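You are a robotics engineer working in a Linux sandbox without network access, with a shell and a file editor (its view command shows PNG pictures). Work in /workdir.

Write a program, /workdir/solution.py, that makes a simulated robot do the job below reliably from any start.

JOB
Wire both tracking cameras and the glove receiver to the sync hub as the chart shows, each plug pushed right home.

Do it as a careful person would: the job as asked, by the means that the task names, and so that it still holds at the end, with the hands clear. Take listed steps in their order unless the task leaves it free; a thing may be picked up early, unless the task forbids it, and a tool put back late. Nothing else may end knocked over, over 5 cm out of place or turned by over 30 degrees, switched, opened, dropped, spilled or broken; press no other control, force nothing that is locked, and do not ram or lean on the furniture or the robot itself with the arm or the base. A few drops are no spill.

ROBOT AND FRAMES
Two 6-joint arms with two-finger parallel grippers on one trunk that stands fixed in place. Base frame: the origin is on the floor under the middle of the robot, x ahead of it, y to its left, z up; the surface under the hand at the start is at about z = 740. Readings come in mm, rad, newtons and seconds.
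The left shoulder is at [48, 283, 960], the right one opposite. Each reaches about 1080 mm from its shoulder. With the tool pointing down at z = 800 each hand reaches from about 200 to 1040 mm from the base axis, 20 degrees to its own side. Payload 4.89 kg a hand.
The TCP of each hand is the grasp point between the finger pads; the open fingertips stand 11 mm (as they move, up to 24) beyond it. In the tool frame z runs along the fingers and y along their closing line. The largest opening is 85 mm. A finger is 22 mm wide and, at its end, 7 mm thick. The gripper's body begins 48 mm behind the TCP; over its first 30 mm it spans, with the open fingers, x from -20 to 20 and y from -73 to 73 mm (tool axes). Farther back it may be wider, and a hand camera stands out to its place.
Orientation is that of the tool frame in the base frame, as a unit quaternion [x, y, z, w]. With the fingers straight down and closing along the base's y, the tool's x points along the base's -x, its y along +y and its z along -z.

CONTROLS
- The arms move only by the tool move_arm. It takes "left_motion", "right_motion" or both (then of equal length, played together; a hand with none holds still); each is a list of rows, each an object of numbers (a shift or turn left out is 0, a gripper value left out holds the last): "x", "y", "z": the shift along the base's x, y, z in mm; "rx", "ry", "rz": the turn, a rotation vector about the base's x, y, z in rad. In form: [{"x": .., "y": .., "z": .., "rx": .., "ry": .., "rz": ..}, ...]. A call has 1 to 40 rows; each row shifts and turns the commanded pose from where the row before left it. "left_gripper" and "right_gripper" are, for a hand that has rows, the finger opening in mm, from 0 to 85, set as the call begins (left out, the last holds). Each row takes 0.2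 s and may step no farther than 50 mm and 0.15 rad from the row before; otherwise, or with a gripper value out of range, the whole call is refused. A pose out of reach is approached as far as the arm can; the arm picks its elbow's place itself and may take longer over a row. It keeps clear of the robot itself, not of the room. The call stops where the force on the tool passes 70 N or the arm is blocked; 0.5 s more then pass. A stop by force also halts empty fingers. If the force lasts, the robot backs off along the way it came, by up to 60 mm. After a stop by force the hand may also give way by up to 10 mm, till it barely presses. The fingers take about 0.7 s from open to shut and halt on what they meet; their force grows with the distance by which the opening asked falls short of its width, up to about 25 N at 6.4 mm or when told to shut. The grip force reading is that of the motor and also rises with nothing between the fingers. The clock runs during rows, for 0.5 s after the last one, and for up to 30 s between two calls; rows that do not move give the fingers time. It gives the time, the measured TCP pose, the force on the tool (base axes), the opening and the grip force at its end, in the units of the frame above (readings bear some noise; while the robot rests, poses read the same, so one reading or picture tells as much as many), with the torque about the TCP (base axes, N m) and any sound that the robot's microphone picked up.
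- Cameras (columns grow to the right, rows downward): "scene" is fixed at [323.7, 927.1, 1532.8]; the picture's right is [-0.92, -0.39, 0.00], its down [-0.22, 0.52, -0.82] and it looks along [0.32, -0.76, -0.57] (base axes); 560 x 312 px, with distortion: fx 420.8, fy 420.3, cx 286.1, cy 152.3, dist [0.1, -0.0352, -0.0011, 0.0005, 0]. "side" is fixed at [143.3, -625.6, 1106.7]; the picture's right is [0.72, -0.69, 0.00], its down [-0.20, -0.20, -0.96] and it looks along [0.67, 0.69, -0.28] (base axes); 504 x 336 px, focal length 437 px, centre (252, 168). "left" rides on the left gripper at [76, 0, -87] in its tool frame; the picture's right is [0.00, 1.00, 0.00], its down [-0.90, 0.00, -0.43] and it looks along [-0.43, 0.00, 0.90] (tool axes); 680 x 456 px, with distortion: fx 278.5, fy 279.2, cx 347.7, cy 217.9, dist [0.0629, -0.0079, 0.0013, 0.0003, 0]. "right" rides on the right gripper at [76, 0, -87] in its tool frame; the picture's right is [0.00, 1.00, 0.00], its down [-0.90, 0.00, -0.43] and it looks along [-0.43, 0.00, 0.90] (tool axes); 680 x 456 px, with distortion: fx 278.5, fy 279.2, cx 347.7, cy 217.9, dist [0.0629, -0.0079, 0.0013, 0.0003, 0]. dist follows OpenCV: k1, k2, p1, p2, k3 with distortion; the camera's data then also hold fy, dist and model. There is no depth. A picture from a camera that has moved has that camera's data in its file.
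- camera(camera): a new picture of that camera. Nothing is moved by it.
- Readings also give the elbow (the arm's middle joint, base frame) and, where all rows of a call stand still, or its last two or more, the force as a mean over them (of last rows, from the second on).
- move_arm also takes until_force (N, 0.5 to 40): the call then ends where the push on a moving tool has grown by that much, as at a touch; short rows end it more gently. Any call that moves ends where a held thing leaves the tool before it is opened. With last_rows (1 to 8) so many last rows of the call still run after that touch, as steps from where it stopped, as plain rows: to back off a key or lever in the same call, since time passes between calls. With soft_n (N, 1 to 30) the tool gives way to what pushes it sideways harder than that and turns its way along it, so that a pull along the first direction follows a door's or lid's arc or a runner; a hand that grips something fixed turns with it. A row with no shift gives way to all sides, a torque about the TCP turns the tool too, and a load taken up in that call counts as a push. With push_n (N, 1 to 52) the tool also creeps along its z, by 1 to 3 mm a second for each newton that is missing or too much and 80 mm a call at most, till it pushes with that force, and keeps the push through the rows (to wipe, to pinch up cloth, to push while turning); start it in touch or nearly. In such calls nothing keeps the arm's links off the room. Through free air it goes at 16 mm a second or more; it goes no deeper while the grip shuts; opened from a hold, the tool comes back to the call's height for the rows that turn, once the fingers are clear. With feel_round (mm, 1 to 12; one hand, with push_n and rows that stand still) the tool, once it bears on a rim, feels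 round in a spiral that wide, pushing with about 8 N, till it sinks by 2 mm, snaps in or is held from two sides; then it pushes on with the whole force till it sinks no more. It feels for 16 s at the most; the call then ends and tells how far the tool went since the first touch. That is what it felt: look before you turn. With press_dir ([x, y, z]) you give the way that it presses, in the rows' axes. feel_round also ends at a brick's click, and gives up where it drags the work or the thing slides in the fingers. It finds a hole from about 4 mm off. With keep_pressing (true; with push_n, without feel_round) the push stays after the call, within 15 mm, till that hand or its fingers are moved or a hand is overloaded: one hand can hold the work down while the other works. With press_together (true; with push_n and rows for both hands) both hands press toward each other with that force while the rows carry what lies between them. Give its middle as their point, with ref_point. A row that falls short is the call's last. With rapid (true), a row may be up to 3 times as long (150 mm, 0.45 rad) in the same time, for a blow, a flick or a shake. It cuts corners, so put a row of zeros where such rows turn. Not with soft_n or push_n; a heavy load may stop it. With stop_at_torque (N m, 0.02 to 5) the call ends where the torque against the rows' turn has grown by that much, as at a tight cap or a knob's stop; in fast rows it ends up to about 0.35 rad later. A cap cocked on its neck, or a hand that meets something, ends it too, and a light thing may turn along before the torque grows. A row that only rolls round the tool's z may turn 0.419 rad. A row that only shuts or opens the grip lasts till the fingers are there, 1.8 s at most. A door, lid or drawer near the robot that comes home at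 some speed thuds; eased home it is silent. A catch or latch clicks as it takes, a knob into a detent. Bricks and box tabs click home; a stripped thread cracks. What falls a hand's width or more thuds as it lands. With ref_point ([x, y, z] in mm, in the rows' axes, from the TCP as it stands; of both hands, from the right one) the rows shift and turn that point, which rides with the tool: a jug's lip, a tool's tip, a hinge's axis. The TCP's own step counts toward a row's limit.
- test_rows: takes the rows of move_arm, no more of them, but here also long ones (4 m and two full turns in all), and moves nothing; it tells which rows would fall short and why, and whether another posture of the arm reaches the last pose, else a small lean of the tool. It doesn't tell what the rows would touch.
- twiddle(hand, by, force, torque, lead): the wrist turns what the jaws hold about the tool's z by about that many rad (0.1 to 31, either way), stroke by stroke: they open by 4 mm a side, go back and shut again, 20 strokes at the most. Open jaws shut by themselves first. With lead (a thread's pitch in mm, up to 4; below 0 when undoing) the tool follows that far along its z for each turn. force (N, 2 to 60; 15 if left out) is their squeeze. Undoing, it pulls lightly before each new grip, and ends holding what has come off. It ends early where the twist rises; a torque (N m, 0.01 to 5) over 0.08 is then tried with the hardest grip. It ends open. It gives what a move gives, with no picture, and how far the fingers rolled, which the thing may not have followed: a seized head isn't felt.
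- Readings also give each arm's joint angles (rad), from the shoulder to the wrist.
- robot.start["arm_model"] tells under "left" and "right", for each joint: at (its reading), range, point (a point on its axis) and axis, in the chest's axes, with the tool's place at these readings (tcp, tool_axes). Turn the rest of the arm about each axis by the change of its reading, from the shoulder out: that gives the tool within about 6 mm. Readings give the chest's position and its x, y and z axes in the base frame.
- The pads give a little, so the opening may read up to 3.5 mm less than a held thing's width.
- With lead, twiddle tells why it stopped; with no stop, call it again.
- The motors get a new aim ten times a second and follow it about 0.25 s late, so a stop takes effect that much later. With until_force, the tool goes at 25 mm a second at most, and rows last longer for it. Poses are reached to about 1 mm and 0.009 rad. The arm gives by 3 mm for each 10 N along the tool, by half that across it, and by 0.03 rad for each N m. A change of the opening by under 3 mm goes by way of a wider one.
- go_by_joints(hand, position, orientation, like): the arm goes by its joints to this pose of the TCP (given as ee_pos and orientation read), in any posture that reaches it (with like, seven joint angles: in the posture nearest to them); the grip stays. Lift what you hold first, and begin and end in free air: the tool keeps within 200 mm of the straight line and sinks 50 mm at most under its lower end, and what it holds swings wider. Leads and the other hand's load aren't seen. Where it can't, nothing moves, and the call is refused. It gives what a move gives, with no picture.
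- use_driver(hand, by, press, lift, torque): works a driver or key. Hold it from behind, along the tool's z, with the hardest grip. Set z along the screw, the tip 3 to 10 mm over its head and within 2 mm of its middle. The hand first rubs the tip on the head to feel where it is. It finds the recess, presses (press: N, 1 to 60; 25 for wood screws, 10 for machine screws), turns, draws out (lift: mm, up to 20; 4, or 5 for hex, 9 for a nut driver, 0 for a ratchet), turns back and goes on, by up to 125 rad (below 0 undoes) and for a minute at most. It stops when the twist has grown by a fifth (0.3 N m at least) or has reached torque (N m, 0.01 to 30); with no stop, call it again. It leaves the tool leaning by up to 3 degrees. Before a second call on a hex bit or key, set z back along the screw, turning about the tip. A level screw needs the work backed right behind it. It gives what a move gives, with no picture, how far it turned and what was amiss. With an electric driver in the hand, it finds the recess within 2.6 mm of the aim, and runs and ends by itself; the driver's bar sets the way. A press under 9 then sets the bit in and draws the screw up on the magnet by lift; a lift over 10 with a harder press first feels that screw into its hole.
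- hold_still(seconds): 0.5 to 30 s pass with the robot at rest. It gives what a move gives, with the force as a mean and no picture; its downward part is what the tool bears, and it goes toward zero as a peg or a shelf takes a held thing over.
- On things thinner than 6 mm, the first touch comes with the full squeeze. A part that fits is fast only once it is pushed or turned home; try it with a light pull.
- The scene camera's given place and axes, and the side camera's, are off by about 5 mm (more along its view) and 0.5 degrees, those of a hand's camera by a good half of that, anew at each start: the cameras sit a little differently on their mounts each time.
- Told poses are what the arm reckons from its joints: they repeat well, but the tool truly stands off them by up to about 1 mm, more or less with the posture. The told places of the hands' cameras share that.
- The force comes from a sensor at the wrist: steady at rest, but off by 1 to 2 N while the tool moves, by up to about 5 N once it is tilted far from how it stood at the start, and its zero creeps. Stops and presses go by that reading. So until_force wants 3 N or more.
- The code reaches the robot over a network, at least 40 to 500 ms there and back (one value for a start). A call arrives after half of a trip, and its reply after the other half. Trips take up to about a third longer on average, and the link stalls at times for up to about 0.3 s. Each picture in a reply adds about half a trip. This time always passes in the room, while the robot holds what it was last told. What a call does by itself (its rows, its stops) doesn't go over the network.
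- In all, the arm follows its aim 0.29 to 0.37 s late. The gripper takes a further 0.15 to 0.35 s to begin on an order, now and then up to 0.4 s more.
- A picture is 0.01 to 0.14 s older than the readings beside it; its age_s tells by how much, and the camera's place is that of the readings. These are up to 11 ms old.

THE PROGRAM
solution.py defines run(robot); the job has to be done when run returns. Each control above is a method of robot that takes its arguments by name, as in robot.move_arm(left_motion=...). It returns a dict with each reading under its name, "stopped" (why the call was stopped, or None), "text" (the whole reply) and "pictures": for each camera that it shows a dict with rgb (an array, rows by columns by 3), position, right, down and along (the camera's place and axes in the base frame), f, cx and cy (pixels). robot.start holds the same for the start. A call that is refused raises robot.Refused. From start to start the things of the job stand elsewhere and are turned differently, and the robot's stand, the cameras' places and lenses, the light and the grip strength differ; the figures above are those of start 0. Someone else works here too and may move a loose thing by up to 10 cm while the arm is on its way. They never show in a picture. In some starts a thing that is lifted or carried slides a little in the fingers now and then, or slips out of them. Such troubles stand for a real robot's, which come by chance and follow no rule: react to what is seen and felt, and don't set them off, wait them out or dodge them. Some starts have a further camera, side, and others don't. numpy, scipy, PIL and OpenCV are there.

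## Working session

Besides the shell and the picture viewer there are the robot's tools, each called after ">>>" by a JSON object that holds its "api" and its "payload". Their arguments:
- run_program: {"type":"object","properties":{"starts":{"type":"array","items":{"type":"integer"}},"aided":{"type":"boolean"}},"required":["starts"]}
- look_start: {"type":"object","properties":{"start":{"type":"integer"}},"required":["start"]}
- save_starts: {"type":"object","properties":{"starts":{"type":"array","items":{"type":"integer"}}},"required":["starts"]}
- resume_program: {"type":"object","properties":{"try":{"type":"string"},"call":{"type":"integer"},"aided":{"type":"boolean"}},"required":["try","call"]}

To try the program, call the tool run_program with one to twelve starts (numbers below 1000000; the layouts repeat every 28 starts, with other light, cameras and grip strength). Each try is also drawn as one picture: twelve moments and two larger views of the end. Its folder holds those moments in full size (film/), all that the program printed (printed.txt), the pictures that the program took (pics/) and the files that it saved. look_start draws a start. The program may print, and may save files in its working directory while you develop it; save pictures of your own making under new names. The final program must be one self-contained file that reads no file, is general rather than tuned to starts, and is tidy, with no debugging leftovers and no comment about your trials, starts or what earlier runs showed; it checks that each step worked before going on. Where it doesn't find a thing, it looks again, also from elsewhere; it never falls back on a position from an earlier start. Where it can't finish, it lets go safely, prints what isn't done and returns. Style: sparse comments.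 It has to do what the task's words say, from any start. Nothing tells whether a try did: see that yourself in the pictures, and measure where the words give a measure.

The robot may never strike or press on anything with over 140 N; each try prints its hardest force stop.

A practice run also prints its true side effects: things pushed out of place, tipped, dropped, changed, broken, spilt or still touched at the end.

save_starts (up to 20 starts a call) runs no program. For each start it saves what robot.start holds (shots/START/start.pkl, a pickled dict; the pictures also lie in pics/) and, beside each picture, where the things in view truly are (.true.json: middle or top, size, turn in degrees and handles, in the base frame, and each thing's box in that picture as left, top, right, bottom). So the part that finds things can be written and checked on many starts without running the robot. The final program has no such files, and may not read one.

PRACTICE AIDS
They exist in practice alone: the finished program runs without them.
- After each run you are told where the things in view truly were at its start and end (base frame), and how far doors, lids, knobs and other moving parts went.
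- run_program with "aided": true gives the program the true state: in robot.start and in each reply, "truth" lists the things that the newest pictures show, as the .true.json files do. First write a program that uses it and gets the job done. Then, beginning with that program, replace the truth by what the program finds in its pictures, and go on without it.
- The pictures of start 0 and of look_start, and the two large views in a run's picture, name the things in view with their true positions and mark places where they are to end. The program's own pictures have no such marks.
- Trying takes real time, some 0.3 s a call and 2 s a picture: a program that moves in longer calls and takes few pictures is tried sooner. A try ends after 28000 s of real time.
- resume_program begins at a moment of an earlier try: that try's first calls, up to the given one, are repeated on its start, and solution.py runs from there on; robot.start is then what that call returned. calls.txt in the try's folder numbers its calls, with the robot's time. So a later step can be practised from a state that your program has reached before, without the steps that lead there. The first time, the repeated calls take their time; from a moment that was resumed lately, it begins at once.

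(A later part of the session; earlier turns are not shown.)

```bash
cd /workdir && cat src/c_plugs.py src/d_leads.py
```

```text
# ---------------------------------------------------------------- plugs

BODY = np.array([16.0, 7.5, 7.5])
ROUNDING = (0.3, 2.0, 2.0, 0.3)
BOOT_LENGTH, BOOT_RADII = 12.0, (5.0, 2.8)
TIP_LENGTH = (12.0, 14.0, 9.0, 9.0)
CABLE_RADIUS = 2.0


def plug_parts(colour, blur=1.0):
    """Corner points of the body and of the boot, about the body's middle, the tip along +x."""
    r = ROUNDING[colour] + blur
    octant = unit(np.array([(i, j, 3 - i - j) for i in range(4) for j in range(4 - i)], float))
    signs = np.array([(x, y, z) for x in (-1, 1) for y in (-1, 1) for z in (-1, 1)])
    body = (signs[:, None] * (BODY - r + r * octant)).reshape(-1, 3)
    a = np.linspace(0, 2 * np.pi, 20, endpoint=False)
    boot = np.vstack([np.c_[np.full(20, -BODY[0] - back), radius * np.cos(a), radius * np.sin(a)]
                      for back, radius in zip((0, BOOT_LENGTH), BOOT_RADII)])
    return body, boot


class Plug:
    def __init__(self, colour, at, axes):
        self.colour, self.at, self.axes = colour, np.array(at, float), np.array(axes, float)
        self.support = self.gap = self.doubt = 0.0
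        self.port = self.mate = self.cable = None

    def world(self, local):
        return self.at + np.asarray(local, float) @ self.axes.T

    def moved(self, change):
        return Plug(self.colour, self.world(change[:3]), self.axes @ spin(change[3:6]))

    def seen_from(self, at, axes):
        return Plug(self.colour, (self.at - at) @ axes, axes.T @ self.axes)

    def carried_by(self, at, axes):
        return Plug(self.colour, at + axes @ self.at, axes @ self.axes)

    @property
    def tip(self):
        return self.world([BODY[0] + TIP_LENGTH[self.colour], 0, 0])

    @property
    def tail(self):
        return self.world([-BODY[0] - BOOT_LENGTH, 0, 0])

    @property
    def yaw(self):
        return np.arctan2(self.axes[1, 0], self.axes[0, 0])

    def settled(self):
        """The same plug resting exactly on the table, if it was measured to be about there."""
        yaw, dip, roll = Rot.from_matrix(self.axes).as_euler("ZYX")
        roll = (roll + np.pi / 4) % (np.pi / 2) - np.pi / 4
        plug = Plug(self.colour, self.at, turn(yaw, -dip * (abs(dip) > 0.028), roll * (abs(roll) > 0.35)))
        height = plug.world(plug_parts(self.colour)[0])[:, 2].min() - TABLE
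        plug.at[2] -= height * (height < 1.9)
        plug.support = self.support
        return plug

    def outline(self, view, spacing=2.5):
        """Points of the plug on its outline in a picture, their pixels and outward normals."""
        hulls, parts = [], []
        for corners in plug_parts(self.colour, min(2.2, np.linalg.norm(self.at - view.told_at) / 175)):
            uv = view.project(self.world(corners))
            order = cv2.convexHull(uv.astype(np.float32), returnPoints=False)[:, 0]
            order = np.r_[order, order[0]]
            edges = np.diff(uv[order], axis=0)
            run = np.r_[0, np.cumsum(np.linalg.norm(edges, axis=1))]
            s = np.arange(0.5, run[-1], max(spacing, run[-1] / 90))
            k = np.searchsorted(run, s, "right") - 1
            t = ((s - run[k]) / (run[k + 1] - run[k]))[:, None]
            normals = unit(edges[:, ::-1] * [1, -1])
            hulls.append((uv[order[:-1]], normals))
            parts.append((corners[order[k]] * (1 - t) + corners[order[k + 1]] * t, normals[k]))
        out = []
        for (local, normal), (corner, facing) in zip(parts, hulls[::-1]):
            uv = view.project(self.world(local))
            keep = ((uv[:, None] - corner) * facing).sum(-1).max(1) > 1.5
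            keep &= local[:, 0] > 0.5 - BODY[0] - BOOT_LENGTH
            out.append((local[keep], uv[keep], normal[keep]))
        return [np.concatenate(part) for part in zip(*out)]

    def edges(self, view, reach):
        """The colour's edges near the outline: plug points, pixels, normals, and those that were sought."""
        local, uv, normal = self.outline(view)
        label = view.pick(view.label, uv + 2 * normal, PLAIN)
        shown = view.sees(uv - 5 * normal) & ((label == PLAIN) | (label == self.colour))
        local, uv, normal = local[shown], uv[shown], normal[shown]
        if not len(uv):
            return local, uv, normal, (local, normal)
        steps = np.arange(-reach - 3, reach + 3.01, 0.5)
        line = uv[:, None] + steps[:, None] * normal[:, None]
        along = normal[:, None, ::-1] * [1, -1]
        profile = np.mean([sample(view.chroma[self.colour], line + s * along) for s in (-1, 0, 1)], 0)
        fall = -ndimage.gaussian_filter1d(profile, 1.6, order=1)
        inner, outer = (view.pick(view.label, line + s * normal[:, None], PLAIN) for s in (-2, 3))
        crest = (fall >= ndimage.maximum_filter1d(fall, 5)) & (np.abs(steps) <= reach)
        faint = np.roll(profile, -5, 1) < 0.5 * np.roll(profile, 4, 1)
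        border = (inner == self.colour) & ((outer == PLAIN) | ((outer == self.colour) & faint))
        merit = fall * (crest & border) / (1 + (steps / reach) ** 2)
        peak = np.clip(merit.argmax(1), 1, len(steps) - 2)
        lo, top, hi = (fall[np.arange(len(uv)), peak + k] for k in (-1, 0, 1))
        good = (merit.max(1) > 0) & (top > 0.012)
        shift = steps[peak] + 0.25 * (hi - lo) / np.maximum(2 * top - lo - hi, 1e-9)
        return local[good], (uv + shift[:, None] * normal)[good], normal[good], (local, normal)


def fit_plug(prior, views, spread, reaches=(6, 4, 3, 2, 2), start=(0,) * 6, shade=0.0):
    """Moves a plug, within spread (its own axes: mm, rad) of the prior, onto its outlines.

    Between the fingers its sides lie in shadow and may seem narrower by about shade pixels.
    """
    def shaded(local, normal):
        return (np.abs(normal[:, 0]) > 0.7) & (local[:, 0] > -BODY[0]) & (shade > 0)

    spread, change, support = np.r_[spread, 1, 1], np.r_[start, 0.0, 0.0], 0.0
    for reach in reaches:
        plug = prior.moved(change)
        edges = [(view,) + plug.edges(view, reach) for view in views]
        if sum(len(e[1]) for e in edges) < 8:
            return plug
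        sides = np.concatenate([shaded(p, n) for _, p, _, n, _ in edges])
        sought = np.concatenate([shaded(*e[4]) for e in edges])
        narrowing = shade * sides[:, None] * np.vander(np.concatenate([e[1][:, 0] for e in edges]) / BODY[0], 2)

        def misses(x):
            trial = prior.moved(x)
            return np.concatenate([((v.project(trial.world(p)) - uv) * n).sum(1)
                                   for v, p, uv, n, _ in edges]) - narrowing @ x[6:]

        miss = misses(change)
        slope = np.array([(misses(change + 1e-3 * d) - miss) * 1e3 for d in np.diag(spread)]).T
        step = np.zeros(8)
        for scale in (0.5, 0.3, 0.2, 0.2):
            weight = 1.5 / (1 + ((miss + slope @ step) / (scale * reach)) ** 2)
            step = -np.linalg.solve(slope.T * weight @ slope + np.eye(8), slope.T * weight @ miss + change / spread)
        change = change + step * spread
        support = (np.abs(miss + slope @ step) < 0.9) @ (1 - 0.75 * sides) / (1 - 0.75 * sought).sum()
    plug = prior.moved(change)
    plug.support = support
    return plug


def fit_held(prior, view, spread, starts):
    fits = [fit_plug(prior, [view], spread, (5, 4, 3, 2.5, 2.5), start, shade=2.0) for start in starts]
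    return max(fits, key=lambda p: p.support - 0.006 * np.linalg.norm(p.tip - prior.tip))


def cable_alongside(view, plug, fingers, opening):
    """Whether another lead's cable runs through the gap between the open fingers."""
    along = (fingers - plug.at) @ plug.axes[:, 0] + np.arange(-3, 17, 1.5)
    across = np.linspace(-0.5, 0.5, 30) * opening
    label = view.pick(view.label, view.project(plug.world([[(x, y, BODY[2]) for y in across] for x in along])), PLAIN)
    return (((label != PLAIN) & (label != plug.colour)).sum(1) >= 2).mean() > 0.8


# ---------------------------------------------------------------- leads

CABLE_LENGTH = 330.0


def evidence(views, colour, points):
    """How well points lie in a colour, as a mean over the pictures that show them."""
    total, count = np.zeros(points.shape[:-1]), np.zeros(points.shape[:-1])
    for view in views:
        uv = view.project(points)
        weight = view.sees(uv) * np.clip((560 - np.linalg.norm(points - view.told_at, axis=-1)) / 150, 0, 2)
        total += weight * sample(view.depth_in(colour), uv)
        count += weight
    return (total - 0.2) / (count + 0.3)


def carve(views, points):
    """The colour that fills each point in space, or PLAIN."""
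    votes, empty = np.zeros((len(points), 4), np.int8), np.zeros(len(points), np.int8)
    seen, alive = np.zeros(len(points), np.int8), np.arange(len(points))
    for view in views:
        near = alive[np.linalg.norm(points[alive] - view.told_at, axis=1) < 520]
        label = view.pick(np.where(view.free, view.label, HIDDEN), view.project(points[near]), HIDDEN)
        votes[near] += label[:, None] == np.arange(4)
        empty[near] += label == PLAIN
        seen[near] += label != HIDDEN
        alive = alive[empty[alive] < 2]
    best = votes.max(1)
    return np.where((best >= 2 + 2 * empty) & (2 * best >= seen) & (empty < 2), votes.argmax(1), PLAIN)


def plug_fill(views, plug):
    core = [(x, y, 0) for x in (-12, -4, 4, 12) for y in (-4, 4)] + [(-20, 0, 0), (-26, 0, 0)]
    return evidence(views, plug.colour, plug.world(core)).mean()


def near_views(views, point, count=5):
    shown = [v for v in views if v.sees(v.project(point))]
    return sorted(shown, key=lambda v: np.linalg.norm(v.told_at - point))[:count]


def plug_in_socket(views, devices, port):
    """The plug that sticks in a socket, however deep, or None."""
    mouth, axes = socket_pose(devices, port)
    colour = PORTS[port[0]][port[1]]
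    home = Plug(colour, mouth - BODY[0] * axes[:, 0], axes)
    views, fits = near_views(views, home.at), []
    for out in np.arange(0, TIP_LENGTH[colour], 5):
        guess = home.moved([-out, 0, 0, 0, 0, 0])
        if plug_fill(views, guess) > 0.7:
            fits.append(fit_plug(guess, views, [4, 0.7, 0.7, 0.02, 0.03, 0.03], (4, 3, 2)))
    best = max(fits, key=lambda p: p.support, default=None)
    if best is None or best.support < 0.5 or np.abs((best.tip - mouth) @ axes[:, 1:]).max() > 3.5:
        return None
    best.port, best.gap = port, (home.at - best.at) @ axes[:, 0]
    return best if best.gap < TIP_LENGTH[colour] else None


def overlap(a, b):
    line = np.array([(x, 0, 0) for x in range(-20, 13, 4)])
    return np.linalg.norm(a.world(line)[:, None] - b.world(line), axis=-1).min() < 9


def phantom(views, plug, real):
    """Whether most pictures show one of the real plugs where this one is meant to be."""
    shared = [any(np.linalg.norm(np.cross(p.at - plug.at, unit(plug.at - v.told_at))) < 13 for p in real)
              for v in near_views(views, plug.at)]
    return len(shared) < 2 or np.mean(shared) > (0.4 if plug.support < 0.7 else 0.7)


def thick_places(colour, grid, filled):
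    """Guesses at loose plugs: places in the carved space that have about a plug's shape."""
    thick = np.argwhere(ndimage.binary_erosion(filled, np.ones((4, 4, 1))))
    if not len(thick):
        return []
    inside = [(x, y) for x in (-14, -7, 0, 7, 14) for y in (-5, 0, 5)] + [(x, 0) for x in (-19, -22, -25, -28, -31)]
    outside = [(x, y) for x in (-12, -4, 4, 12) for y in (-11, 11)] + [(21, y) for y in (-6, -2, 2, 6)]
    outside += [(x, y) for x in (-23, -29) for y in (-8, 8)] + [(27, 0)]
    yaws = np.arange(36) * np.pi / 18
    padded, scores = np.pad(filled, ((20, 20), (20, 20), (0, 0))), []
    for yaw in yaws:
        shares = []
        for pattern in (inside, outside):
            cells = thick[:, None, :2] + 20 + np.rint(np.array(pattern) @ turn(yaw)[:2, :2].T / 2).astype(int)
            shares.append(padded[cells[..., 0], cells[..., 1], thick[:, 2:]].mean(1))
        scores.append(shares[0] - 0.6 * shares[1] - 0.012 * np.abs(thick[:, 2] - 1))
    scores = np.array(scores).T
    spots, guesses = grid[tuple(thick.T)], []
    while len(guesses) < 24 and scores.max() > 0.42:
        i, k = np.unravel_index(scores.argmax(), scores.shape)
        scores[np.ix_(np.linalg.norm(spots - spots[i], axis=1) < 9, np.abs(wrap(yaws - yaws[k])) < 0.5)] = 0
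        guesses.append(Plug(colour, spots[i], turn(yaws[k])))
    return guesses


def cable_ends(views, plug):
    """Guesses at the plug on the far end of a cable."""
    if len(plug.cable) < 45:
        return []
    end, way = plug.cable[-3], plug.cable[-3] - plug.cable[-7]
    guesses = []
    for yaw in np.arctan2(way[1], way[0]) + np.array([-0.3, -0.15, 0, 0.15, 0.3]):
        for ahead in range(20, 76, 6):
            at = end + ahead * turn(yaw)[:, 0]
            guesses.append(Plug(plug.colour, np.r_[at[:2], max(at[2], TABLE + BODY[2])], turn(yaw)))
    return sorted(guesses, key=lambda g: -plug_fill(views, g))[:4]


def find_plugs(views, guesses, known):
    """The further plugs whose outlines fit the pictures near some guess."""
    fits = []
    for guess in guesses:
        if not any(overlap(guess, p) for p in known + [f for f in fits if f.support > 0.8]):
            fit = fit_plug(guess, near_views(views, guess.at), [5, 5, 5, 0.15, 0.2, 0.2], (6, 5, 4, 3, 2, 2))
            if fit.support > 0.52 and fit.at[2] > TABLE + 3 and plug_fill(views, fit) > 0.5:
                fits.append(fit)
    found = []
    for fit in sorted(fits, key=lambda p: -p.support - 0.2 * plug_fill(views, p)):
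        if not any(overlap(fit, p) for p in known + found) and not phantom(views, fit, known + found):
            found.append(fit.settled())
    return found


def trace_cable(views, plug, others, step=6.0):
    """Follows a plug's cable in space. Gives the best (cost, path) to each plug reached, and the best path."""
    turns = np.array([(a, b) for a in (0, -0.07, 0.07, -0.18, 0.18, -0.33, 0.33, -0.55, 0.55) for b in (0, -0.1, 0.1)])
    bending = 4 * turns[:, 0] ** 2 + 8 * turns[:, 1] ** 2
    paths, cost = plug.tail[None, None], np.zeros(1)
    heading = np.array([[plug.yaw + np.pi, -np.arcsin(plug.axes[2, 0])]])
    reached, firm = {}, paths[0]
    for n in range(1, int(CABLE_LENGTH * 1.1 / step) + 1):
        parent = np.repeat(np.arange(len(paths)), len(turns))
        heading = (heading[:, None] + turns).reshape(-1, 2)
        yaw, slope = heading.T
        way = np.c_[np.cos(yaw) * np.cos(slope), np.sin(yaw) * np.cos(slope), np.sin(slope)]
        ends = paths[parent, -1] + step * way
        floor = TABLE + CABLE_RADIUS
        grounded = (ends[:, 2] < floor) & (paths[parent, -1, 2] >= floor) & np.tile(turns[:, 1] >= 0, len(paths))
        ends[grounded, 2], heading[grounded, 1] = floor, 0
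        fit = evidence(views, plug.colour, ends)
        cost = (cost[:, None] + bending).ravel() + 1.2 - fit + np.where(ends[:, 2] < floor, 0.3, 0.003 * (ends[:, 2] - floor))
        order = cost.argsort()
        cells = np.rint(np.c_[ends / [1.5, 1.5, 2], heading / [0.16, 0.2]][order])
        keep = order[np.sort(np.unique(cells @ [1e9, 1e6, 1e4, 30, 1], return_index=True)[1])[:160]]
        paths = np.concatenate([paths[parent[keep]], ends[keep, None]], 1)
        cost, heading, way = cost[keep], heading[keep], way[keep]
        if fit[keep[0]] > 0 and cost[0] < 1.2 * n and n * step < CABLE_LENGTH:
            firm = paths[0]
        if n * step > CABLE_LENGTH * 0.85:
            for other in others:
                gap = np.linalg.norm((paths[:, -1] - other.tail) * [1, 1, 0.5], axis=1)
                total = cost + gap + 10 * (1 - way @ other.axes[:, 0]) + ((n * step - CABLE_LENGTH) / 10) ** 2
                total = np.where(gap < 9, total / n, np.inf)
                if total.min() < reached.get(other, (2.0,))[0]:
                    reached[other] = (total.min(), np.vstack([paths[total.argmin(), :-1], other.tail]))
    return reached, firm


def pair_plugs(views, plugs, leads):
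    """Gives each plug of one colour its cable and, where the cable leads to one, its mate."""
    links = []
    for plug in plugs:
        reached, plug.cable = trace_cable(views, plug, [p for p in plugs if p is not plug])
        plug.mate = None
        links += [(cost, plug, other, path) for other, (cost, path) in reached.items()]
    choices = [[link] for link in links]
    if leads > 1:
        choices += [[a, b] for a in links for b in links if not set(a[1:3]) & set(b[1:3])]
    for cost, a, b, path in min(choices, key=lambda c: sum(link[0] - 2 for link in c), default=[]):
        a.mate, b.mate, a.cable, b.cable, a.doubt, b.doubt = b, a, path, path[::-1], cost, cost


def densify(path, spacing=2.0):
    run = np.r_[0, np.cumsum(np.linalg.norm(np.diff(path, axis=0), axis=1))]
    return np.array([np.interp(np.arange(0, run[-1] + 1e-6, spacing), run, c) for c in path.T]).T


class Scene:
    """All plugs and cables on the table, and the coloured things that are neither."""

    def __init__(self, views, devices, earlier=()):
        self.views, self.devices = views, devices
        hub = devices["hub"]
        grid = np.stack(np.meshgrid(np.arange(-340, 70, 2.0) + hub[0], np.arange(-500, 580, 2.0) + hub[1],
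                                    TABLE + np.r_[2, 7.5:60:5.5, 70:110:10], indexing="ij"), -1)
        points = grid.reshape(-1, 3)
        filling = np.full(len(points), PLAIN)
        outside = ~in_devices(devices, points, 3)
        filling[outside] = carve(views, points[outside])
        ports = [port for link in CHART for port in link]
        seated = [p for p in (plug_in_socket(views, devices, port) for port in ports) if p]
        self.plugs = []
        for colour in range(4):
            guesses = [p for p in earlier if p.colour == colour and not p.port and plug_fill(views, p) > 0.5]
            guesses += thick_places(colour, grid, (filling == colour).reshape(grid.shape[:3]))
            self.plugs += self.leads(colour, [p for p in seated if p.colour == colour], guesses)
        self.strange = self.unexplained(points[filling != PLAIN])

    def leads(self, colour, plugs, guesses):
        count = PORTS["hub"].count(colour)
        plugs = plugs + find_plugs(self.views, guesses, plugs)
        pair_plugs(self.views, plugs, count)
        plugs = [p for p in plugs if p.port or len(p.cable) > 9]
        guesses = [g for p in plugs if not p.mate for g in cable_ends(self.views, p)]
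        hidden = find_plugs(self.views, guesses, plugs)
        if hidden:
            plugs += hidden
            pair_plugs(self.views, plugs, count)
        plugs = sorted(plugs, key=lambda p: (p.mate is None, p.port is None, -p.support))[:2 * count]
        lone = [p for p in plugs if not p.mate]
        if len(plugs) == 2 * count and len(lone) == 2 and np.linalg.norm(lone[0].tail - lone[1].tail) < CABLE_LENGTH:
            a, b = lone
            a.mate, b.mate, a.doubt, b.doubt = b, a, 2.0, 2.0
            a.cable = np.vstack([a.cable[:27], b.cable[:27][::-1]])
            b.cable = a.cable[::-1]
        return plugs

    def unexplained(self, points):
        """Those coloured points that two pictures show clear of every known lead and socket frame."""
        known = [socket_pose(self.devices, port) for link in CHART for port in link]
        known = [mouth + frame_points()[0] @ axes.T for mouth, axes in known]
        known = np.vstack(known + [np.vstack([densify(p.cable), plug_points(p)]) for p in self.plugs])
        points = points[cKDTree(known[:, :2]).query(points[:, :2])[0] > 16]
        votes = np.zeros(len(points))
        for view in self.views:
            uv = view.project(points)
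            coloured = view.sees(uv) & (view.pick(view.label, uv, PLAIN) != PLAIN)
            votes += coloured & (cKDTree(view.project(known)).query(uv)[0] > 6)
        points = points[votes >= 2]
        return points[cKDTree(points).query_ball_point(points, 7, return_length=True) > 22]

    def in_port(self, port):
        return next((p for p in self.plugs if p.port == port), None)
```

```bash
cd /workdir && cat src/e_plan.py
```

```text
# ---------------------------------------------------------------- planning

FINGERS_DOWN = np.diag([-1.0, 1.0, -1.0])
FINGER_HALF_WIDTH = 11.0
REACH, WRIST_LENGTH = 900.0, 242.0
PAD_END = fingertip(15)
LEANS = (0.12, 0), (0.26, 0.3), (0.4, 1.2)


def tool_axes(axes, lean):
    """The tool over something with these axes, fingers at its sides, leaning back from its nose."""
    return axes @ turn(pitch=lean) @ FINGERS_DOWN


def tool_pose(fingers, axes):
    return fingers - PAD_END * axes[:, 2], axes


def box_points(low, high, spacing):
    lines = [np.linspace(a, b, int((b - a) / spacing) + 2) for a, b in zip(low, high)]
    points = np.stack(np.meshgrid(*lines), -1).reshape(-1, 3)
    return points[((points == low) | (points == high)).any(1)]


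def plug_points(plug):
    half = 6 if plug.colour in (BLUE, GREEN) else 2.5
    return plug.world(np.vstack([box_points(-BODY, BODY, 5), box_points([-28, -3, -3], [-20, 3, 3], 7),
                                 box_points([20, -half, -2], [16 + TIP_LENGTH[plug.colour], half, 2], 7)]))


def seated_points(plug):
    """A plug in its socket, with the first length of its cable, which cannot give way."""
    return np.vstack([plug_points(plug), plug.world(box_points([-50, -1, -2], [-32, 1, 1], 5))])


def fixed_points(devices):
    """Points on the devices, their lenses and aerial, and on the chart behind them."""
    parts, top = [], DEVICE_HEIGHT - SOCKET_HEIGHT
    for name, place in devices.items():
        depth, half = DEVICE_SIZE[name]
        local = [box_points([0, -half, -SOCKET_HEIGHT], [depth, half, top], 7)]
        if name == "hub":
            sheet = box_points([0, -320, 0], [0.1, 170, 330], 25) @ turn(pitch=-0.4).T
            local.append(sheet + [depth, 0, -SOCKET_HEIGHT])
        elif name == "glove receiver":
            local.append(box_points([35, -4, top], [50, 4, top + 90], 10))
        else:
            local.append(box_points([25, -22, top], [70, 22, top + 32], 10))
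        parts.append(place[:3] + np.vstack(local) @ turn(place[3]).T)
    return np.vstack(parts)


def hand_clearance(points, fingers, axes, opening):
    """How far the nearest point keeps from the hand and from its way in; below zero it is struck."""
    if not len(points):
        return 99.0
    x, y, z = ((points - fingers) @ axes).T
    wide = np.interp(-z, [36, 44, 78, 90], [FINGER_HALF_WIDTH, 20, 20, 42])
    thick = np.minimum(opening / 2 + np.interp(-z, [3, 7, 35, 42, 75], [7.5, 13.5, 14, 27, 60]), 75)
    camera = np.sqrt((x - 80) ** 2 + y ** 2 + np.maximum(z + PAD_END + 95, 0) ** 2) - 30
    return min(np.maximum(np.maximum(np.abs(x) - wide, np.abs(y) - thick), z).min(), camera.min())


def jaw_clearance(points, fingers, axes, opening):
    """How far each cable point keeps from under and between the fingers."""
    x, y, z = ((points - fingers) @ axes).T
    return np.maximum(np.maximum(np.abs(x) - FINGER_HALF_WIDTH, np.abs(y) - opening / 2 - 5), z + 1) - CABLE_RADIUS


def shortfall(clearance, wanted):
    return max(0.0, wanted - clearance) / wanted


class Surroundings:
    """What lies near a place: things that must not be struck, loose plugs, and runs of cable."""

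    def __init__(self, scene, plug, centre, own=(0, 45)):
        def near(points, radius):
            return points[np.linalg.norm(points[:, :2] - centre[:2], axis=1) < radius]

        others = [p for p in scene.plugs if p is not plug]
        self.fixed = near(np.vstack([fixed_points(scene.devices), scene.strange[::3]]
                                    + [seated_points(p) for p in others if p.port]), 170)
        self.loose = near(np.vstack([NOTHING] + [plug_points(p) for p in others if not p.port]), 100)
        self.runs, self.foreign = [], []
        cables = [densify(plug.cable)] + [densify(p.cable) for i, p in enumerate(others)
                                          if p.mate is not plug and p.mate not in others[:i]]
        for k, cable in enumerate(cables):
            wanted = np.linalg.norm(cable[:, :2] - centre[:2], axis=1) < 90
            if k == 0:
                wanted[max(0, own[0] // 2):own[1] // 2] = False
            labels, count = ndimage.label(wanted)
            runs = [cable[labels == i + 1] for i in range(count)]
            self.runs += runs
            self.foreign += runs if k else []

    def cost_at(self, fingers, axes, opening):
        fixed = hand_clearance(self.fixed, fingers, axes, opening)
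        loose = hand_clearance(self.loose, fingers, axes, opening)
        return np.inf if fixed < 1 else 2 * shortfall(fixed, 3) + 2 * shortfall(loose, 2.5) ** 2


class Grasp:
    """The fingertips come down on the first point of way, shut at its last, and shift by out before they rise."""

    def __init__(self, cost, hand, axes, opening, way, out):
        self.cost, self.hand, self.axes, self.opening = cost, hand, axes, opening
        self.way, self.out = np.array(way), out


def ways_in(plug, fingers, axes, lean):
    """Ways to a grasp: straight down, or brushing a cable off the plug, along it or sideways."""
    ahead, left, up = (axes @ FINGERS_DOWN @ turn(pitch=lean).T).T
    yield 0.0, [fingers]
    for shift in (10, 16, 22, 30, 38, 48, -10, -16, -24):
        start = fingers + shift * ahead
        start[2] = max(start[2], fingers[2])
        yield 1.5 + abs(shift) * (0.04 if shift > 0 else 0.15), [start, fingers]
    for shift in (0, 18, 32, 42, -20, -30):
        low = fingers + shift * ahead
        low[2] = max(low[2], fingers[2])
        along, _, height = (low - plug.at) @ np.c_[ahead, left, up]
        top = BODY[2] if abs(along) < 28 else 5.0
        high = low + up * max(0, top + 1.0 + FINGER_HALF_WIDTH * np.sin(abs(lean)) - height)
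        for side in (-32, -26, -20, -14, -9, 9, 14, 20, 26, 32):
            cost = 2.0 + 0.05 * abs(side) + abs(shift) * (0.02 if shift > 0 else 0.04)
            yield cost, [high + side * left, high] + ([low] if shift else []) + [fingers]


def way_cost(around, way, axes, opening):
    path = np.vstack([densify(np.array(way), 4), way[-1]])
    cost = 0.0
    for run in around.runs:
        gaps = np.array([jaw_clearance(run, point, axes, opening) for point in path])
        cost += 1.5 * shortfall(gaps[0].min(), 3) ** 2
        if gaps[0].min() < -2.5:
            return np.inf
        touched = np.flatnonzero(gaps.min(1) < -1.5)
        if len(touched) and touched[0] > 0:
            # A cable is brushed away only if the finger's side meets it, not its end.
            first = touched[0]
            if abs(unit(path[first] - path[first - 1])[2]) > 0.8:
                return np.inf
            last = min(first + 1, len(path) - 1)
            height = (-(run - path[first]) @ axes[:, 2])[(gaps[first] < 0) | (gaps[last] < 0)].max()
            cost += 0.5 + 2 * shortfall(height, 2.5) ** 2
    return cost + max(around.cost_at(point, axes, opening) for point in path[::-2])


def ways_out(around, plug):
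    """Level shifts that free a plug's nose from all rigid things above it: (cost, shift, cost for each cable)."""
    nose = plug.world([(x, y, 0) for x in np.linspace(6, BODY[0] + TIP_LENGTH[plug.colour], 6) for y in (-5, 0, 5)])
    trees = [cKDTree(points[points[:, 2] > plug.at[2] - 1, :2]) for points in [around.fixed] + around.runs]
    ways = []
    for back in (2, 10, 18, 26, 34, 44, 56, 70):
        for side in (0, -8, 8, -16, 16, -24, 24, -32, 32):
            shift = turn(plug.yaw) @ [-back, side, 0]
            rigid, *cables = (tree.query((nose + shift)[:, :2])[0].min() for tree in trees)
            if rigid > 4:
                ways.append((back / 35 + abs(side) / 25, shift, [7 * shortfall(gap, 11) for gap in cables]))
    return sorted(ways, key=lambda w: w[0])


def best_way_out(around, ways, way_in, axes, opening):
    def touches(run, path):
        path = np.vstack([densify(np.array(path), 4), path[-1]])
        return min(jaw_clearance(run, point, axes, opening).min() for point in path) < -1.5

    brushed = [touches(run, way_in) for run in around.runs]
    heading = turn(np.arctan2(-axes[1, 0], -axes[0, 0]))
    ahead = [(np.abs((run - way_in[0]) @ heading[:, :2] - [38, 0]) < [38, 7]).all(1).any() for run in around.runs]
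    best = (np.inf, None)
    for cost, shift, over_nose in ways:
        cost += sum(c for c, b, a in zip(over_nose, brushed, ahead) if a or not b)
        if cost < best[0]:
            end = way_in[-1] + shift
            cost += sum(8 for run, b, a in zip(around.runs, brushed, ahead) if a and b and touches(run, [way_in[0], end]))
            cost += max(around.cost_at(end - share * shift, axes, 15) for share in (0, 0.33, 0.67)) / 2
            best = min(best, (cost, shift), key=lambda b: b[0])
    return best


def best_hand(hands, plug, goal, lean):
    """The hand that best reaches both a plug and its goal, or None."""
    poses = [tool_pose(p.at - 5 * p.axes[:, 0], tool_axes(p.axes, lean)) for p in (plug, goal)]
    hand = min(hands, key=lambda h: max(h.stretch(*pose) for pose in poses))
    return hand if max(hand.stretch(*pose) for pose in poses) < REACH else None


def plan_grasp(scene, plug, hands, goal, tried):
    """The best grip on a plug's body by a hand that also reaches the goal, or None."""
    around = Surroundings(scene, plug, plug.at)
    _, dip, roll = Rot.from_matrix(plug.axes).as_euler("ZYX")
    frame = turn(plug.yaw, np.clip(-dip, -0.6, 0.5), np.clip(roll, -0.45, 0.45))
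    options = []
    for lean, lean_cost in LEANS:
        axes, hand = tool_axes(frame, lean), best_hand(hands, Plug(plug.colour, plug.at, frame), goal, lean)
        if not hand:
            continue
        for along, along_cost in ((-2, 0), (1, 0.5), (-6, 0.5), (-10, 2.0)):
            for height, height_cost in ((1.6, 0), (5.0, 0.8 + 3 * lean)):
                for opening, opening_cost in ((25, 0), (21, 0.4), (19, 1.2)):
                    fingers = plug.at + frame @ [along, 0, height + FINGER_HALF_WIDTH * np.sin(lean) - BODY[2]]
                    sag = FINGER_HALF_WIDTH * abs(axes[2, 0]) + (opening / 2 + 7) * abs(axes[2, 1])
                    fingers[2] = max(fingers[2], TABLE + 1.6 + sag)
                    options.append((lean_cost + along_cost + height_cost + opening_cost, hand, lean, fingers, opening))
    best = Grasp(14.0, None, None, None, [], None)
    exits = [(0.0, np.zeros(3), [])] if plug.port else ways_out(around, plug)
    for base, hand, lean, fingers, opening in sorted(options, key=lambda o: o[0]):
        axes = tool_axes(frame, lean)
        floor = base + around.cost_at(fingers, axes, opening)
        for extra, way in ways_in(plug, fingers, axes, lean):
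            if floor + extra >= best.cost or hand.stretch(*tool_pose(way[0], axes)) > REACH:
                continue
            cost = base + extra + way_cost(around, way, axes, opening)
            cost += sum(4 / (1 + (np.linalg.norm(way[0] - start) / 5) ** 2) for start in tried)
            if cost < best.cost:
                more, out = best_way_out(around, exits, way, axes, opening)
                if cost + more < best.cost:
                    best = Grasp(cost + more, hand, axes, opening, way, out)
    return best if best.hand else None


def plugged(devices, port):
    """The plug that belongs in a port, pushed home."""
    mouth, axes = socket_pose(devices, port)
    plug = Plug(PORTS[port[0]][port[1]], mouth - BODY[0] * axes[:, 0], axes)
    plug.port = port
    return plug


def lead_shape(a, b):
    """Roughly how the cable between two plugs will lie, on top of everything else."""
    t = np.linspace(0, 1, 50)[:, None]
    for pull in range(20, 260, 10):
        curve = ((1 - t) ** 3 * a.tail + 3 * t * (1 - t) ** 2 * (a.tail - pull * a.axes[:, 0])
                 + 3 * t * t * (1 - t) * (b.tail - pull * b.axes[:, 0]) + t ** 3 * b.tail)
        if np.linalg.norm(np.diff(curve, axis=0), axis=1).sum() > CABLE_LENGTH - 15:
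            break
    return np.c_[densify(curve, 4)[:, :2], np.full(len(densify(curve, 4)), TABLE + SOCKET_HEIGHT)]


def dragged(mate, plug, goal):
    """Where a loose mate is likely to slide while its plug is carried to a goal."""
    side, advance = np.sign(mate.at[1] - plug.at[1]), goal.at[0] - plug.at[0]
    spread = side * (mate.at[1] - goal.at[1])
    push = advance * np.interp(spread, [20, 45, 70, 110], [0.95, 0.6, 0.42, 0.35])
    push = min(push, max(0.0, goal.at[0] - 14 - mate.at[0]))
    at = [mate.at[0] + push, goal.at[1] + side * min(spread + 0.3 * push, 195), mate.at[2]]
    return Plug(mate.colour, at, turn(mate.yaw + side * (advance - push) / 160))


def hindrance(plug, rigid, slack, doubt=0.0):
    """A quick measure of how badly rigid and slack things bar the way to a plug."""
    frame = turn(plug.yaw)
    room = hand_clearance(rigid, plug.at + frame @ [-6, 0, -3], tool_axes(frame, 0.26), 21)
    nearness = np.clip((30 - np.linalg.norm((slack - plug.at)[:, :2], axis=1)) / 15, 0, 1)
    cover = (nearness * np.where(slack[:, 2] > plug.at[2], 3.0, 1.5)).max(initial=0)
    return 9 * np.clip((5 + doubt - room) / (4 + 2 * doubt), 0, 1) + cover


def is_left_end(plug):
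    way = np.vstack([-plug.axes[:, 0], np.diff(plug.cable[:-1], axis=0), plug.mate.axes[:, 0]])
    bend = wrap(np.diff(np.arctan2(way[:, 1], way[:, 0]))).sum()
    return bend > 0 if abs(bend) > 0.8 else plug.at[1] > plug.mate.at[1]


def open_steps(scene):
    """For each unfinished link of the chart, the (plug, port) pairs that may come next."""
    steps = {}
    for colour in range(4):
        empty = []
        for link in (link for link in CHART if PORTS[link[0][0]][link[0][1]] == colour):
            ends = [scene.in_port(port) for port in link]
            if not any(ends):
                empty.append(link)
            elif not all(ends):
                mate = (ends[0] or ends[1]).mate
                if mate and not mate.port:
                    steps[link] = [(mate, link[ends.index(None)])]
        loose = [p for p in scene.plugs if p.colour == colour and p.mate and not p.port and not p.mate.port]
        lefts = [p if is_left_end(p) else p.mate for i, p in enumerate(loose) if p.mate not in loose[:i]]

        def distance(pairs):
            return sum(np.sum((p.at - socket_pose(scene.devices, link[0])[0]) ** 2) for link, p in pairs)

        pairings = [list(zip(e, p)) for e in permutations(empty) for p in permutations(lefts)]
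        for link, plug in min(pairings, key=distance):
            steps[link] = [(plug, link[0]), (plug.mate, link[1])]
    return steps


def lead_stages(devices, ends):
    """A lead's stages as (rigid, slack) points, and the moves between them: (from, to, plug gripped, doubt)."""
    first = ends[0][0]
    goals = [plugged(devices, port) for _, port in ends]
    lying = np.vstack([densify(first.cable, 4)] + [plug_points(p) for p, _ in ends])
    done = np.vstack([seated_points(g) for g in goals]), lead_shape(*(goals + [first.mate])[:2])
    stages = [(NOTHING, lying), done]
    if len(ends) == 1:
        return stages, [(0, 1, first, 0)]
    moves = []
    for (plug, _), goal in zip(ends, goals):
        mate = dragged(plug.mate, plug, goal)
        moves += [(0, len(stages), plug, 0), (len(stages), 1, mate, 2 + 0.25 * np.linalg.norm(mate.at - plug.mate.at))]
        stages.append((seated_points(goal), np.vstack([lead_shape(goal, mate), plug_points(mate)])))
    return stages, moves


def later_costs(scene, steps):
    """For each plug that may come next, how hard the rest of the job will be after it, done in the best order."""
    leads = [lead_stages(scene.devices, ends) for ends in steps.values()]
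    rigid = np.vstack([NOTHING] + [seated_points(p) for p in scene.plugs if p.port])
    slack = np.vstack([NOTHING] + [p.cable + 10 * UP for p in scene.plugs if p.port and p.mate and p.mate.port])
    moves = []
    for k, (stages, own) in enumerate(leads):
        for before, after, plug, doubt in own:
            table = [[hindrance(plug, stage[0], NOTHING if j == k else stage[1], doubt) + 0.6 * (j != k and n > 1)
                      for n, stage in enumerate(other[0])] for j, other in enumerate(leads)]
            for j, other in enumerate(leads):
                table[j][0] += 0.6 * (j != k and len(other[0]) == 2)
            moves.append((k, before, after, plug, hindrance(plug, rigid, slack, doubt) + doubt / 5, table))

    @lru_cache(None)
    def rest(state):
        return min((cost + sum(row[n] for row, n in zip(table, state)) + rest(state[:k] + (after,) + state[k + 1:])
                    for k, before, after, _, cost, table in moves if state[k] == before), default=0.0)

    return {plug: rest(tuple(after * (j == k) for j in range(len(leads))))
            for k, before, after, plug, _, _ in moves if before == 0}


def choose_step(scene, hands, tried):
    """The (plug, goal, grasp) to do next: easy to grip, and leaving the other plugs uncovered."""
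    steps = open_steps(scene)
    later = later_costs(scene, steps)
    best = (np.inf, None)
    for plug, port in sorted((end for ends in steps.values() for end in ends), key=lambda end: later[end[0]]):
        if later[plug] < best[0]:
            goal = plugged(scene.devices, port)
            grasp = plan_grasp(scene, plug, hands, goal, tried)
            cost = later[plug] + (grasp.cost if grasp else 16)
            if cost < best[0]:
                best = (cost, (plug, goal, grasp))
    return best[1]


def clutter(scene, plug):
    """The rigid and the slack points that a plug has to keep clear of, wherever it is laid."""
    rigid = np.vstack([scene.strange[::9]] + [seated_points(p) for p in scene.plugs if p.port])
    slack = [plug_points(p) for p in scene.plugs if p is not plug and not p.port]
    slack += [p.cable + 4 * UP for p in scene.plugs if p is not plug and p is not plug.mate]
    return rigid, np.vstack([NOTHING] + slack)


def outlook(scene, plug, goal):
    """Gives a measure of how much a coming step, and the rest of its lead, will hinder another plug."""
    other_end = plugged(scene.devices, next(a if b == goal.port else b for a, b in CHART if goal.port in (a, b)))
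    rigid = np.vstack([seated_points(p) for p in (goal, other_end) if not scene.in_port(p.port)])
    slack = lead_shape(goal, other_end)

    def measure(loose, place):
        if loose is plug.mate:
            return hindrance(dragged(place, plug, goal), np.vstack([seated, seated_points(goal)]), NOTHING, 4)
        return hindrance(place, rigid, slack)

    seated = np.vstack([NOTHING] + [seated_points(p) for p in scene.plugs if p.port])
    return measure


def free_place(scene, plug, hands, further=lambda place: 0.0):
    """A clear place on the table to lay a plug, and its cost."""
    rigid, slack = clutter(scene, plug)
    others = cKDTree(np.vstack([NOTHING] + [plug_points(p) for p in scene.plugs if p is not plug and not p.port]))
    face = scene.devices["hub"][0]
    anchor = plug.mate.at if plug.mate else plug.cable[-1]
    side = np.sign(plug.at[1] - anchor[1])
    best = (np.inf, None)
    for x in np.arange(face - 170, face - 35, 10):
        for y in np.arange(-140, 141, 7) + plug.at[1]:
            spread = side * (y - anchor[1])
            yaw = np.clip(0.6 * plug.yaw + (y - plug.at[1]) / 400, -0.5, 0.5)
            place = Plug(plug.colour, [x, y, TABLE + BODY[2]], turn(yaw))
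            # A lead springs back if its ends lie close side by side but far apart lengthwise.
            cost = np.linalg.norm(place.at - plug.at) / 70 + max(0, abs(x - anchor[0]) - 0.7 * spread) / 12
            cost += 6 * shortfall(spread, 50) + max(0, spread - 170) / 12 + max(0, x - face + 85) / 40
            cost += max(0, scene.devices["glove receiver"][1] - 40 - y) / 5
            cost += max(0, y - scene.devices["left camera"][1] - 130) / 5
            if cost < best[0] and best_hand(hands, plug, place, 0.26):
                cost += 1.3 * hindrance(place, rigid, slack, 5) + further(place)
                cost += 10 * shortfall(others.query([place.tip, place.at, place.tail])[0].min(), 20)
                best = min(best, (cost, place), key=lambda b: b[0])
    return best


def plan_clearing(scene, plug, goal, hands, tried):
    """A (plug, place, grasp) that takes a loose plug from where the coming step would shut it in, or None."""
    measure = outlook(scene, plug, goal)
    for loose in sorted((p for p in scene.plugs if not p.port and p is not plug), key=lambda p: -measure(p, p)):
        harm = measure(loose, loose)
        if harm > 5:
            cost, place = free_place(scene, loose, hands, lambda place: 1.3 * measure(loose, place))
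            grasp = plan_grasp(scene, loose, hands, place, tried) if cost < harm else None
            if grasp and grasp.cost < 9:
                return loose, place, grasp
    return None


def plan_drag(scene, plug, hands, tried):
    """A grip on a plug's cable whose way out draws the plug into the open, or None."""
    cable, (rigid, slack) = densify(plug.cable), clutter(scene, plug)
    tied = plug.mate and plug.mate.port
    away = np.sign((cable[:60].mean(0) - cable[-60:].mean(0)) @ turn(plug.yaw)[:, 1])
    best = Grasp(np.inf, None, None, None, [], None)
    for k in range(7, min(len(cable) - 4, 70), 3):
        ahead = unit((cable[k - 3] - cable[k + 3]) * [1, 1, 0])
        frame = turn(np.arctan2(ahead[1], ahead[0]))
        axes = tool_axes(frame if ahead[0] > -0.2 else frame @ turn(np.pi), 0.0)
        fingers = np.r_[cable[k, :2], max(TABLE + 0.8, cable[k, 2] - 5)]
        hand = min(hands, key=lambda h: h.stretch(*tool_pose(fingers, axes)))
        near = Surroundings(scene, plug, fingers, own=(2 * k - 30, 2 * k + 30))
        grip = k / 30 + 2 * way_cost(near, [fingers], axes, 14)
        grip += sum(4 / (1 + (np.linalg.norm(fingers - start) / 8) ** 2) for start in tried)
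        for back in (0, 30, 50, 70, 90, 115):
            for side in (-60, -40, -20, 0, 20, 40, 60):
                shift = frame @ [-back, side, 0]
                cost = grip + np.hypot(back, side) / 50
                taut = np.linalg.norm(fingers + shift - cable[-1]) > CABLE_LENGTH - 2 * k - 40
                if cost >= best.cost or np.hypot(back, side) < 35 or (tied and taut):
                    continue
                kept = [-max(0, back - (40 if tied else 10)), side * np.exp(-k / 45) * (1.4 if side * away > 0 else 0.3), 0]
                end = Plug(plug.colour, plug.at + turn(plug.yaw) @ kept, plug.axes)
                cost += hindrance(end, rigid, slack, 10) + max(0, scene.devices["hub"][0] - 200 - end.at[0]) / 5
                path = [fingers + share * shift for share in np.linspace(0, 1, 7)]
                if cost < best.cost and all(hand.stretch(*tool_pose(point, axes)) < REACH for point in path):
                    cost += min(6, max(near.cost_at(point, axes, 4) for point in path))
                    met = [any(jaw_clearance(run, point, axes, 4).min() < 0 for run in near.foreign) for point in path]
                    cost += np.maximum.accumulate(met).mean() * np.hypot(back, side) / 15
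                    if cost < best.cost and all(hand_clearance(near.fixed, point, axes, 14) > 2 for point in path):
                        best = Grasp(cost, hand, axes, 14, [fingers], shift)
    return best if best.hand else None
```

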